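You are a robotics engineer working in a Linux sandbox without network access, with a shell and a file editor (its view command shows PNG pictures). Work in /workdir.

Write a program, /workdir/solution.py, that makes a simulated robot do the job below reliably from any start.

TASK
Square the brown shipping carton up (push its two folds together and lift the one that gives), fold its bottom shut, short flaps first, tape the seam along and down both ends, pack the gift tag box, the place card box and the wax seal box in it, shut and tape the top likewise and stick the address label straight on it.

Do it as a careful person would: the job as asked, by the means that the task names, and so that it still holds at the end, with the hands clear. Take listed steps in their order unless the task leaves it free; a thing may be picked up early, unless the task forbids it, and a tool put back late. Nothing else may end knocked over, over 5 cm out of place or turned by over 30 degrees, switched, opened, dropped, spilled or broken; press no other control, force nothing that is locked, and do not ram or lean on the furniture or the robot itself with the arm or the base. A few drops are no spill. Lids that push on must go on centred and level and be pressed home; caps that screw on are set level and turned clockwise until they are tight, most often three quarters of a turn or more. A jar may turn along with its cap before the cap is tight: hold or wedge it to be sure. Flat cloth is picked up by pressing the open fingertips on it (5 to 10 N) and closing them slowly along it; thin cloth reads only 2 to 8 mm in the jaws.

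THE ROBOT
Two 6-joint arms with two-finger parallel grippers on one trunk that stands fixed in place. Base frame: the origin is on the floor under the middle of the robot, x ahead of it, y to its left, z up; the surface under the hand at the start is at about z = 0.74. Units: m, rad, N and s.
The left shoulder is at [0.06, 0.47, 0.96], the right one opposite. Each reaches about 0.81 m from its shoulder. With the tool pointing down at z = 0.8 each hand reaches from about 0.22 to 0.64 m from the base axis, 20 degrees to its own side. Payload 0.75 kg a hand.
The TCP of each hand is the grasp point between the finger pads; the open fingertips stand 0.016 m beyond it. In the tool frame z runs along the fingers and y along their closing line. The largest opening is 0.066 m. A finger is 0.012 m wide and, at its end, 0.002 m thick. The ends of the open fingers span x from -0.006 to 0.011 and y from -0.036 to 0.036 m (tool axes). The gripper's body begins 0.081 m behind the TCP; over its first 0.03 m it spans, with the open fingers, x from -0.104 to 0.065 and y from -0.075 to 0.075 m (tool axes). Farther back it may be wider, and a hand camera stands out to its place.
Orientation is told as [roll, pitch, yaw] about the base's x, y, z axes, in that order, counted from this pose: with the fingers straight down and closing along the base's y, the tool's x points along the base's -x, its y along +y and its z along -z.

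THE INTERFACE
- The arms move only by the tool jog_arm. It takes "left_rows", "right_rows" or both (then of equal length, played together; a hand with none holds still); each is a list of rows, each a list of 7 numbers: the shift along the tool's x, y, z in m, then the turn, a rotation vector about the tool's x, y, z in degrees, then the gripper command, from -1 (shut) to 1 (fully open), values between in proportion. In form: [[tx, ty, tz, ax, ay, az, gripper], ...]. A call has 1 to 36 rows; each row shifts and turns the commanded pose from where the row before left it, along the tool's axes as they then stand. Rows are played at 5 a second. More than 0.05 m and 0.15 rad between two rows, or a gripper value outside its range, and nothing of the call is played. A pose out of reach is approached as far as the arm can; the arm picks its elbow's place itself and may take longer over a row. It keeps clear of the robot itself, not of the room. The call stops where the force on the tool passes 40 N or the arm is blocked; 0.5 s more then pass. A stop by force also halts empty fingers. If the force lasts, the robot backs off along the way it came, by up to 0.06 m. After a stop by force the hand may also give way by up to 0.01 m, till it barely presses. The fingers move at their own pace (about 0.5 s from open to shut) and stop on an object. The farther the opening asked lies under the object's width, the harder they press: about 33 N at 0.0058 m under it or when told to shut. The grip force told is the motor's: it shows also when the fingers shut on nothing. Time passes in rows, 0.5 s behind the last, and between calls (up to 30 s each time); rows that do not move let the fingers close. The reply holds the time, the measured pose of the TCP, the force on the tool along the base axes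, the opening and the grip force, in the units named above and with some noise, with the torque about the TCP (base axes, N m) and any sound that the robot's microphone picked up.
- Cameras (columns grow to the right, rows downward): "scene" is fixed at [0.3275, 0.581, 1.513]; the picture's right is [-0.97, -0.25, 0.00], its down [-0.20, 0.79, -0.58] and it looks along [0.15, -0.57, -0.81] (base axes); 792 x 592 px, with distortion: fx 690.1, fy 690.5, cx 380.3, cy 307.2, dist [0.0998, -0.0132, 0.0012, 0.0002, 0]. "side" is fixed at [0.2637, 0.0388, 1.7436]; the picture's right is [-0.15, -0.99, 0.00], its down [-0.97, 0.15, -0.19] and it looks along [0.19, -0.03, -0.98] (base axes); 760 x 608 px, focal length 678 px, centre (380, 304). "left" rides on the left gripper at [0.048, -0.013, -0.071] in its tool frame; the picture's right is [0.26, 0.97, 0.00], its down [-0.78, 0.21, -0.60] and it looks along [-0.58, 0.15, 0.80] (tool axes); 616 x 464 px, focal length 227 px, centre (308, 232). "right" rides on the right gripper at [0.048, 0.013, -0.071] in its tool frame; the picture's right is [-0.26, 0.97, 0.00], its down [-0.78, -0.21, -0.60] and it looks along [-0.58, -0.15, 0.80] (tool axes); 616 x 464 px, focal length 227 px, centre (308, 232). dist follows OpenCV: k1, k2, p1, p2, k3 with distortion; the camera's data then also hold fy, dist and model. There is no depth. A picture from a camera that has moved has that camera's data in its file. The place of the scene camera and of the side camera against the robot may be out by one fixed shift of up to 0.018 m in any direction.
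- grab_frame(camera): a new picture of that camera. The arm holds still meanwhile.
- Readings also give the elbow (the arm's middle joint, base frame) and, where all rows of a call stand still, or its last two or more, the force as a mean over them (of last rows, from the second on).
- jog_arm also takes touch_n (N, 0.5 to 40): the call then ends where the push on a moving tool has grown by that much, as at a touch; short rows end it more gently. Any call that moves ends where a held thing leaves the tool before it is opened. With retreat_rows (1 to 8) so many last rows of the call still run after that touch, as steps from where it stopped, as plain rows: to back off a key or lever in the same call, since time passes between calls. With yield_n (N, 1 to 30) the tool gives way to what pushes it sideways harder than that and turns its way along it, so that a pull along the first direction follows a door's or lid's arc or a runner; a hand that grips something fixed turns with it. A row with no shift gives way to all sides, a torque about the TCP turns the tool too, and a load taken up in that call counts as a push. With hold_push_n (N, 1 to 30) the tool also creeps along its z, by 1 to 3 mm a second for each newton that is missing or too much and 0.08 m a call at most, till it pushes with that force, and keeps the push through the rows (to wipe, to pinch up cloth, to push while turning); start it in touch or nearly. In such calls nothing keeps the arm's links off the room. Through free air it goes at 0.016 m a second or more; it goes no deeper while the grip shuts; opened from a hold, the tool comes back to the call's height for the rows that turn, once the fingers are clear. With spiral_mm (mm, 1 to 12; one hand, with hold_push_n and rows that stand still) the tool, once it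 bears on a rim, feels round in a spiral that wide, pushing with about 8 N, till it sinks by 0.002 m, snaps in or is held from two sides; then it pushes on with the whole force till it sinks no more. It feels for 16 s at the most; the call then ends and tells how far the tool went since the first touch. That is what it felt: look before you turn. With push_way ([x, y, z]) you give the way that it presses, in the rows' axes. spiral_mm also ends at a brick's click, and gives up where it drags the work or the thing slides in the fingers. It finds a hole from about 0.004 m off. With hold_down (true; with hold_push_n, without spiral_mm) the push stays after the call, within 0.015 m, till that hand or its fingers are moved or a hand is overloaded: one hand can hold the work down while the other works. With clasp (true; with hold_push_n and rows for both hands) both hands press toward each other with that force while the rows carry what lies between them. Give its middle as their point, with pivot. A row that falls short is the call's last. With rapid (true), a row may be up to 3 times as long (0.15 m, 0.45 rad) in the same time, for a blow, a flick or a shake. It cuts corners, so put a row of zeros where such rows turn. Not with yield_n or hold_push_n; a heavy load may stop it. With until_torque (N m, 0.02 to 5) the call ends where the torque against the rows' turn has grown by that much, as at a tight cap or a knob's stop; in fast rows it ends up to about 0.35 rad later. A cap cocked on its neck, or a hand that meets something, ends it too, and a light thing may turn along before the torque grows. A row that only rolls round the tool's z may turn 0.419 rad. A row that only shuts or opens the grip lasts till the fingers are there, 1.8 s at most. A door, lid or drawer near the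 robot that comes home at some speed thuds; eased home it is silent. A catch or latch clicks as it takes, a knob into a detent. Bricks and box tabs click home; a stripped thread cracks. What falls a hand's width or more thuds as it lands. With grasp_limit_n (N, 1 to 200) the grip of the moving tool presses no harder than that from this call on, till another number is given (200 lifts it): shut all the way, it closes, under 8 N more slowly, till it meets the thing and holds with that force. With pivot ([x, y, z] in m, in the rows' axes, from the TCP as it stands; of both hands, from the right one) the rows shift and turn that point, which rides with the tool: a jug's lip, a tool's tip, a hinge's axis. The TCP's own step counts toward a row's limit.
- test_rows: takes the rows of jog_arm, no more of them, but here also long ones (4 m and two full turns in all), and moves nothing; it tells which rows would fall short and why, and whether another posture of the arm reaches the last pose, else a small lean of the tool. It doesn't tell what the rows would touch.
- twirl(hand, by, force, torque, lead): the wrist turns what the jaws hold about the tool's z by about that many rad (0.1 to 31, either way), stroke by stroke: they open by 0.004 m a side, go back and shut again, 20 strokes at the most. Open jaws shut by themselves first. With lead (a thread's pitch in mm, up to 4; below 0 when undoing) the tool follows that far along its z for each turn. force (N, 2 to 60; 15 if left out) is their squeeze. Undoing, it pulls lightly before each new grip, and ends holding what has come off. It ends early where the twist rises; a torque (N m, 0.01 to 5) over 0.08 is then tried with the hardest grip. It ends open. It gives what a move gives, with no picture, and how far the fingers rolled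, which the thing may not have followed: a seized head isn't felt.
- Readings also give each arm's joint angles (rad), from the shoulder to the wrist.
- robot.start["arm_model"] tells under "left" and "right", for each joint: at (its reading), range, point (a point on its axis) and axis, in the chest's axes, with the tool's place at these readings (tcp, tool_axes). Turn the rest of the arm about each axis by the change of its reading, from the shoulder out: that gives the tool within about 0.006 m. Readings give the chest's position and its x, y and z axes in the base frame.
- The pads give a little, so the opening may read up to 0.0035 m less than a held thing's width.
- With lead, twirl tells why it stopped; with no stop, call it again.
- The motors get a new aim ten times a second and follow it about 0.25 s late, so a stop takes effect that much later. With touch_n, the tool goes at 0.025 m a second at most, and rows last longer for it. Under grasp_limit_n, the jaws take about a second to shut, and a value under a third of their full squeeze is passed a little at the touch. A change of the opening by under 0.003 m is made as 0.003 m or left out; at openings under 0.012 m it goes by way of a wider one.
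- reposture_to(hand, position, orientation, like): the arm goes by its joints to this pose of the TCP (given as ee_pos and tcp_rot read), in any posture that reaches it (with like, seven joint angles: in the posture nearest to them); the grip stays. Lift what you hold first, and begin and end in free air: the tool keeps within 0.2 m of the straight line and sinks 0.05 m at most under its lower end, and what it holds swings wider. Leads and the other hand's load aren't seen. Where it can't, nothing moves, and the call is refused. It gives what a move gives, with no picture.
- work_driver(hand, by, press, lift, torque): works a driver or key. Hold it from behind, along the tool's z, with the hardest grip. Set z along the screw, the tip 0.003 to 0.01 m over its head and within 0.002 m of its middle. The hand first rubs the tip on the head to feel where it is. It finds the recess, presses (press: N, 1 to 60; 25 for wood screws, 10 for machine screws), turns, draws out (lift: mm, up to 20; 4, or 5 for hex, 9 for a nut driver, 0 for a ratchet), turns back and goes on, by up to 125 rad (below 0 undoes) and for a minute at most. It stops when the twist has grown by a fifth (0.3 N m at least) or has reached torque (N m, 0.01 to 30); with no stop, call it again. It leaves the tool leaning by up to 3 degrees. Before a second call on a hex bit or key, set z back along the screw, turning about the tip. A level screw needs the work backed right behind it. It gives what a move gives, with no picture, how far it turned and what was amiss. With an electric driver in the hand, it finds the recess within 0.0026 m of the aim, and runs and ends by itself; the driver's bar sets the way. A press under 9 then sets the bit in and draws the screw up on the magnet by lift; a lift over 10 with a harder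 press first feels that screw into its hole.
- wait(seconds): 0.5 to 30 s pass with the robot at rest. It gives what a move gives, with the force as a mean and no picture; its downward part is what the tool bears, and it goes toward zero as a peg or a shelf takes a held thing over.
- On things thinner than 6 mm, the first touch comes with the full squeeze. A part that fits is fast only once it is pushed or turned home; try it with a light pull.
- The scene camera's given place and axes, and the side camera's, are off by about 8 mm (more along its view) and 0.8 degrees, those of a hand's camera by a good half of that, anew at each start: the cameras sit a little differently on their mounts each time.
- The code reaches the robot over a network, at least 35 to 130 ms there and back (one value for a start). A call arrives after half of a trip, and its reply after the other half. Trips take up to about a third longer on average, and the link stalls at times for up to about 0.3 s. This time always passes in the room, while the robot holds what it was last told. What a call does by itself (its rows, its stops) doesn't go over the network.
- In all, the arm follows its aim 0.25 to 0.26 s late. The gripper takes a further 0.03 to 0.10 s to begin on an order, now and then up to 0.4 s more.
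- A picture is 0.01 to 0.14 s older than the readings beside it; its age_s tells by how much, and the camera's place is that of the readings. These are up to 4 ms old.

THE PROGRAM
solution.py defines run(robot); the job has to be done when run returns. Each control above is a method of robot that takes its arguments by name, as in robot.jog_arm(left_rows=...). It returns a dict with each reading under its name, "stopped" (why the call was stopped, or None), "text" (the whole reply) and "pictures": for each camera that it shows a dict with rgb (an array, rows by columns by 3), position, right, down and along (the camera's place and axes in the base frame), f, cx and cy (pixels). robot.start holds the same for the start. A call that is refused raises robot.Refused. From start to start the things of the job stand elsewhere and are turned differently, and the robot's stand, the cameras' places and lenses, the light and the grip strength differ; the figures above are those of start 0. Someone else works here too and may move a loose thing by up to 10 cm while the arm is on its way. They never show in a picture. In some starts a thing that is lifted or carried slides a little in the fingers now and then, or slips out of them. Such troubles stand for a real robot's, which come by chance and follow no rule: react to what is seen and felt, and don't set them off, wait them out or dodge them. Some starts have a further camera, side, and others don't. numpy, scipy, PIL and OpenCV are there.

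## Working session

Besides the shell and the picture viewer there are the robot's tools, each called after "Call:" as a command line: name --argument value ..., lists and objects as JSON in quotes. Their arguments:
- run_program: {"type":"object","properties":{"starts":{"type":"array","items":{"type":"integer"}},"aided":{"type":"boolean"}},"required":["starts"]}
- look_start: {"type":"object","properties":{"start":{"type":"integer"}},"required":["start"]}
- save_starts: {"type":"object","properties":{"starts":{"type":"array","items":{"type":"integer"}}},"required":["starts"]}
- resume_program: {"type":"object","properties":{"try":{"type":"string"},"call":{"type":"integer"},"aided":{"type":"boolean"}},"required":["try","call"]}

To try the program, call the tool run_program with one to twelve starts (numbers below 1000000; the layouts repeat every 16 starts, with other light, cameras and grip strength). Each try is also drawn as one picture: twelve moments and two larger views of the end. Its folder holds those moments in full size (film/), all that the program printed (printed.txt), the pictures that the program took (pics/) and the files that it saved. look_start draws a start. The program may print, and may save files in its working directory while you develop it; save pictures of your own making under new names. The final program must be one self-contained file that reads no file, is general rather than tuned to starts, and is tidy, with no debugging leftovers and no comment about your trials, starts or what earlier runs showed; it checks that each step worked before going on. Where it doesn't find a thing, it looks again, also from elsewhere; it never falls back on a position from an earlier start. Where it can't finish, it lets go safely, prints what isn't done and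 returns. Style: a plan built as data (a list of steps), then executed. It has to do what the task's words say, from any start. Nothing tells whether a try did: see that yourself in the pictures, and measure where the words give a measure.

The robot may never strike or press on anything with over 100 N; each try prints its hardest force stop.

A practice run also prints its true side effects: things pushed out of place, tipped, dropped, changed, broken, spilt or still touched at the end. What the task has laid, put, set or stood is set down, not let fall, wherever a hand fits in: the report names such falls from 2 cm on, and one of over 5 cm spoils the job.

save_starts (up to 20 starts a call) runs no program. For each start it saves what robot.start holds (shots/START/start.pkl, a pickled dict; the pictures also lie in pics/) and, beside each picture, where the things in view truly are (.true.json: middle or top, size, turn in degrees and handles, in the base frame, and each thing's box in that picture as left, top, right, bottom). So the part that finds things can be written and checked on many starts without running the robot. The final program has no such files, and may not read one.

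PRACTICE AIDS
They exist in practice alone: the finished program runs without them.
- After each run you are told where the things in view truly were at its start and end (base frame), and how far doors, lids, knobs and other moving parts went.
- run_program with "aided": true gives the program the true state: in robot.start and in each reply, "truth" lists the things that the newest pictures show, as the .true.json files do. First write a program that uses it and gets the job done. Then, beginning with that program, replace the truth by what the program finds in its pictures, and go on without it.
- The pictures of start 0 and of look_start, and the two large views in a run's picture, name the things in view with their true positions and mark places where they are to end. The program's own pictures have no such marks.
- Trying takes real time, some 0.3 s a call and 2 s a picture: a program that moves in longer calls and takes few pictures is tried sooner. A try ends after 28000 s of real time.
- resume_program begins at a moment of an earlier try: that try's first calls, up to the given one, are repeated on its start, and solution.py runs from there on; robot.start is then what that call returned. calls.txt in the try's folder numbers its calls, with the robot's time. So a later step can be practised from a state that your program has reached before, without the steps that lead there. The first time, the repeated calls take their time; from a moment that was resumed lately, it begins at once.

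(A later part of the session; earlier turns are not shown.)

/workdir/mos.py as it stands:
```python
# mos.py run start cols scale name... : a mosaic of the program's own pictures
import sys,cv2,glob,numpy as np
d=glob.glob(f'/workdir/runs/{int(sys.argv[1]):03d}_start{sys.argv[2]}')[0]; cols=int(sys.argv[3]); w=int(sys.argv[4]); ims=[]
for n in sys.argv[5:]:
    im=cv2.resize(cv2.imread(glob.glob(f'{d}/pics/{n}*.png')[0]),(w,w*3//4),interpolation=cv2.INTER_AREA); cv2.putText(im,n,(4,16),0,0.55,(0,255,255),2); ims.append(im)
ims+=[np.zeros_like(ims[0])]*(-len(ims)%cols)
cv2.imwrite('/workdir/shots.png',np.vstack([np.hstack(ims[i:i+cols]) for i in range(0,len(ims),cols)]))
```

View /workdir/shots_a.png

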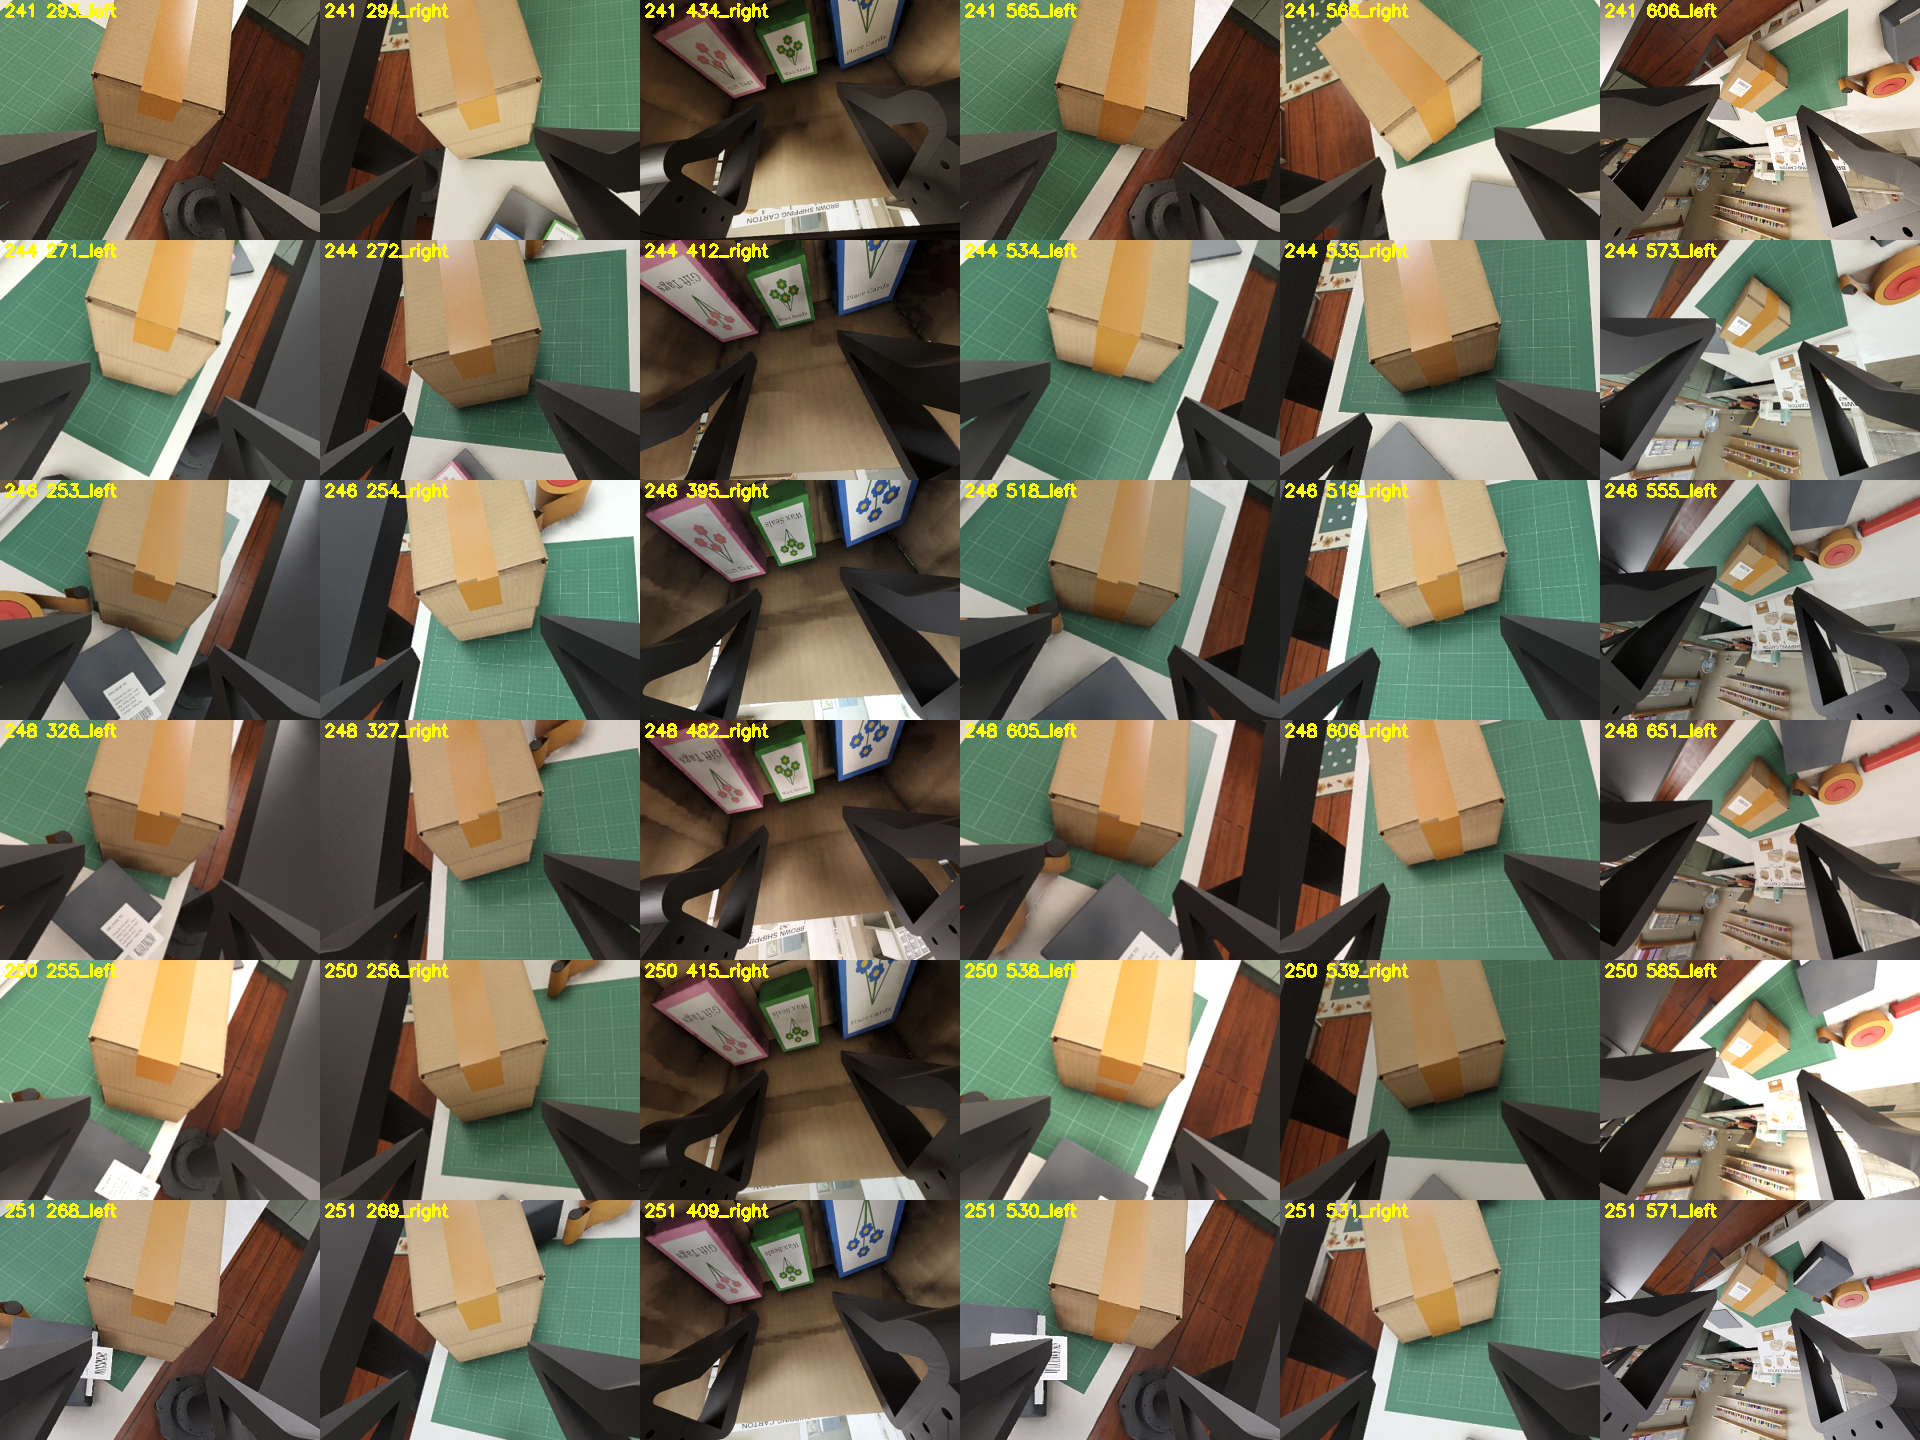

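View /workdir/shots_b.png

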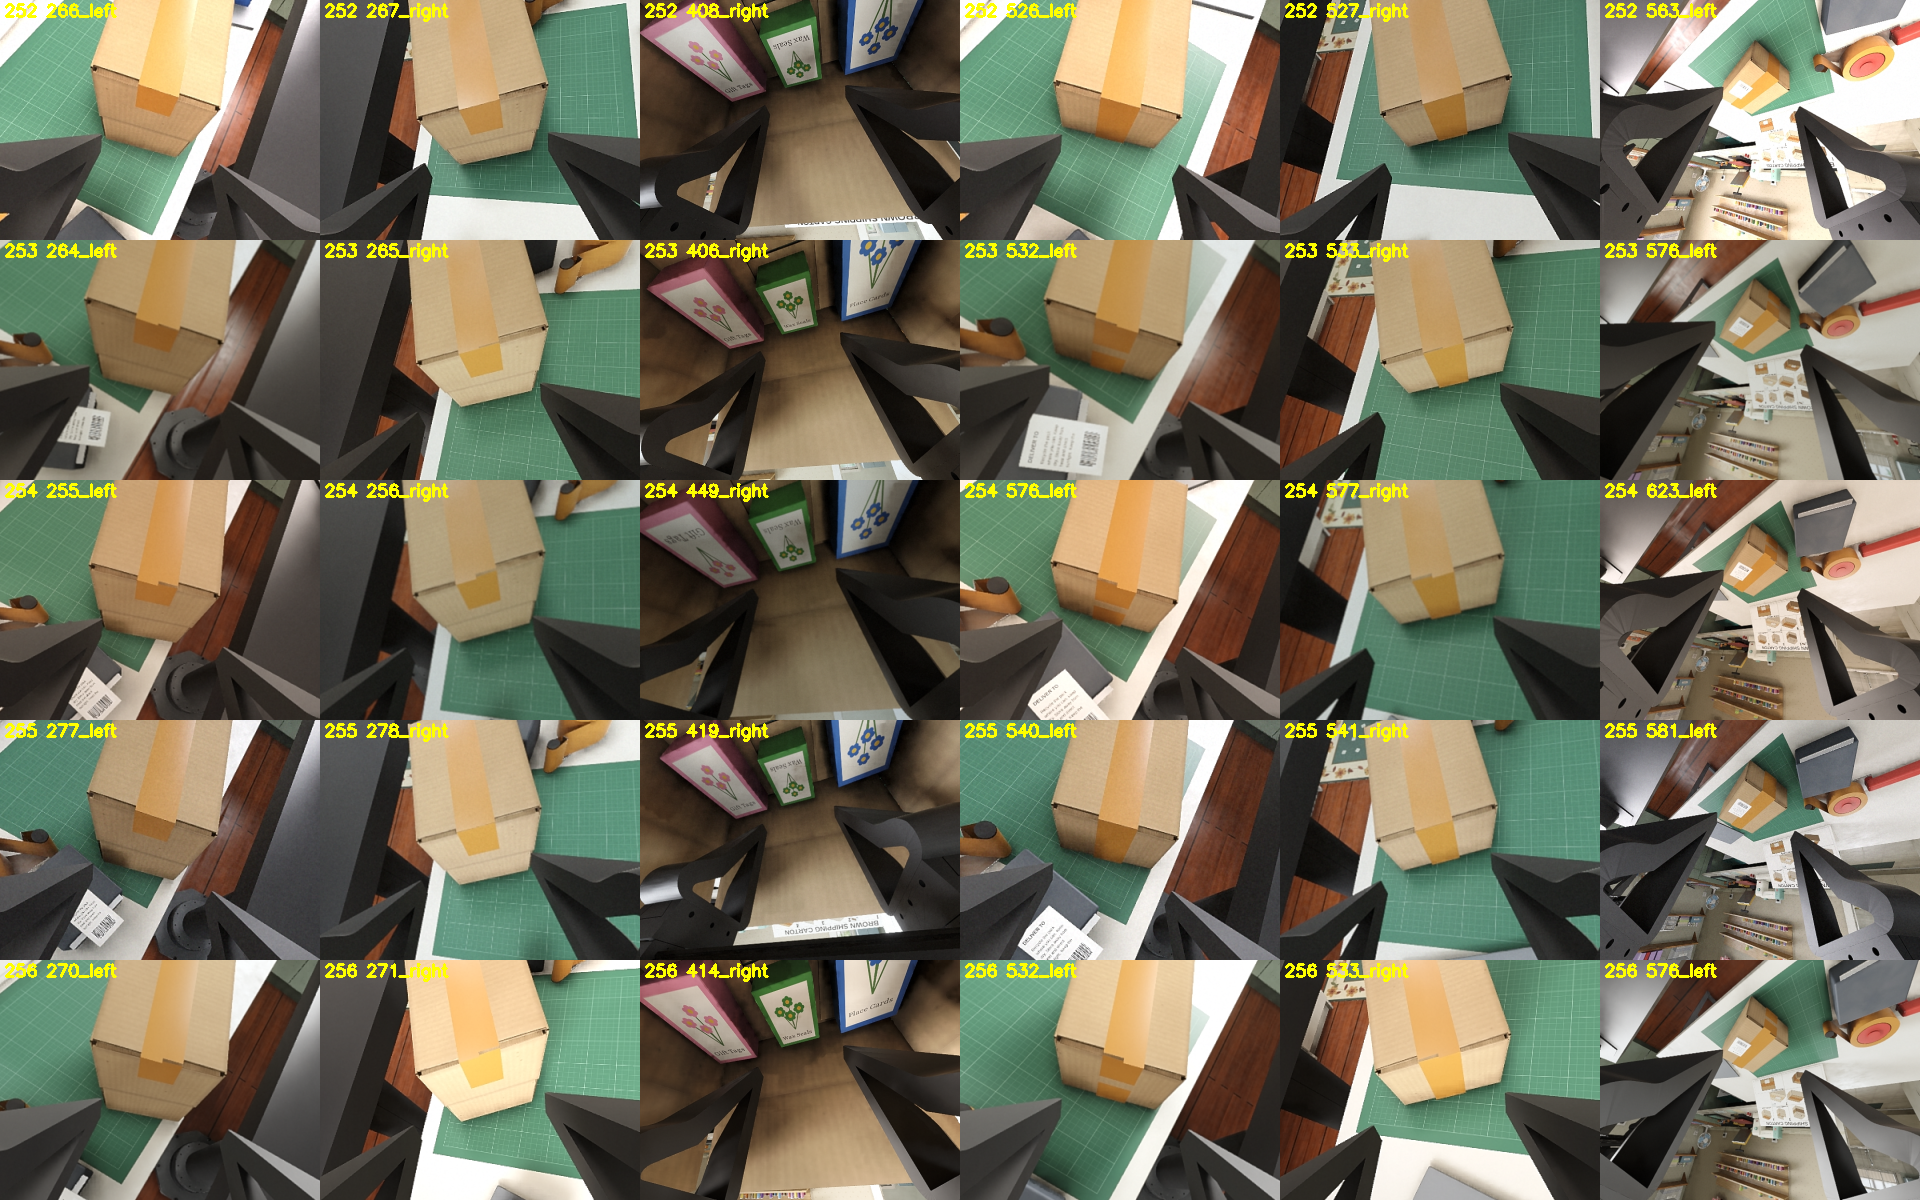

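```bash
cd /workdir; python3 mos.py 116 249 3 640 032_sc 033_si 036_ri 042_ri 052_ri 057_ri
```

```text
(no output)
```

View /workdir/shots.png

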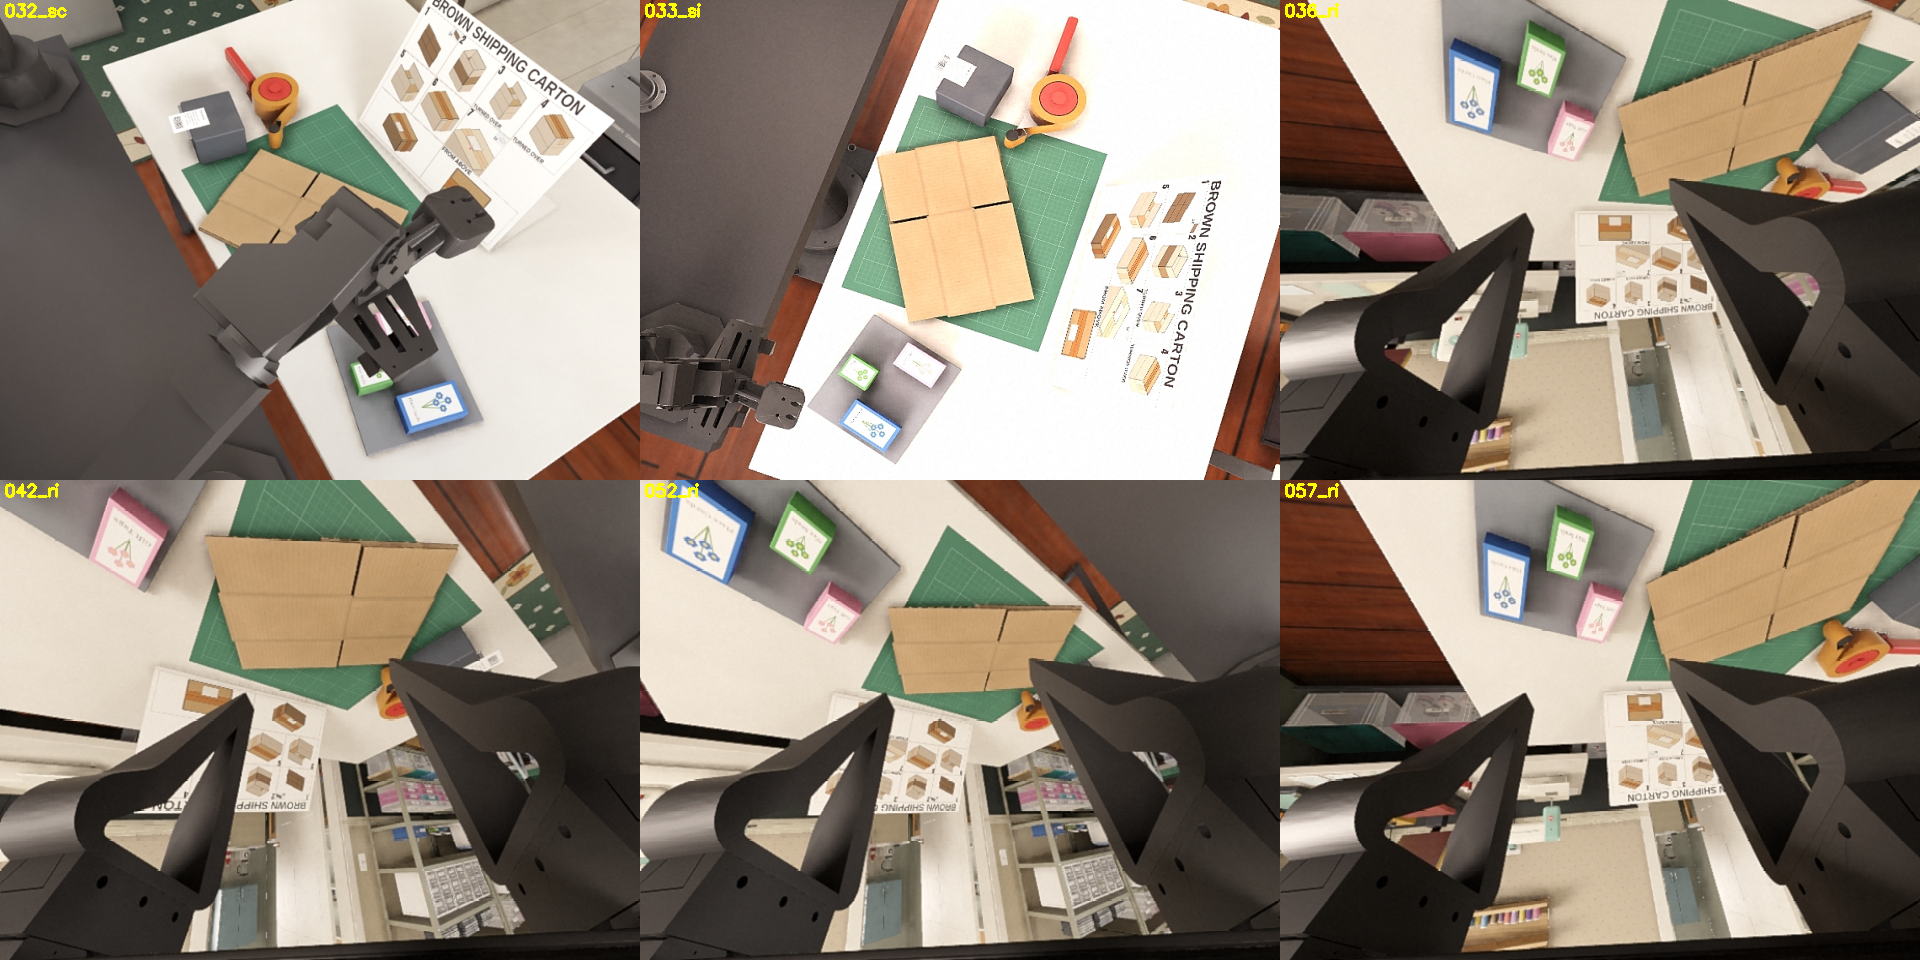

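Call:
save_starts --starts '[249]'

```text
shots/249: start.pkl, pics/000_scene.true.json, pics/000_right.true.json, pics/000_left.true.json, pics/000_side.true.json
```

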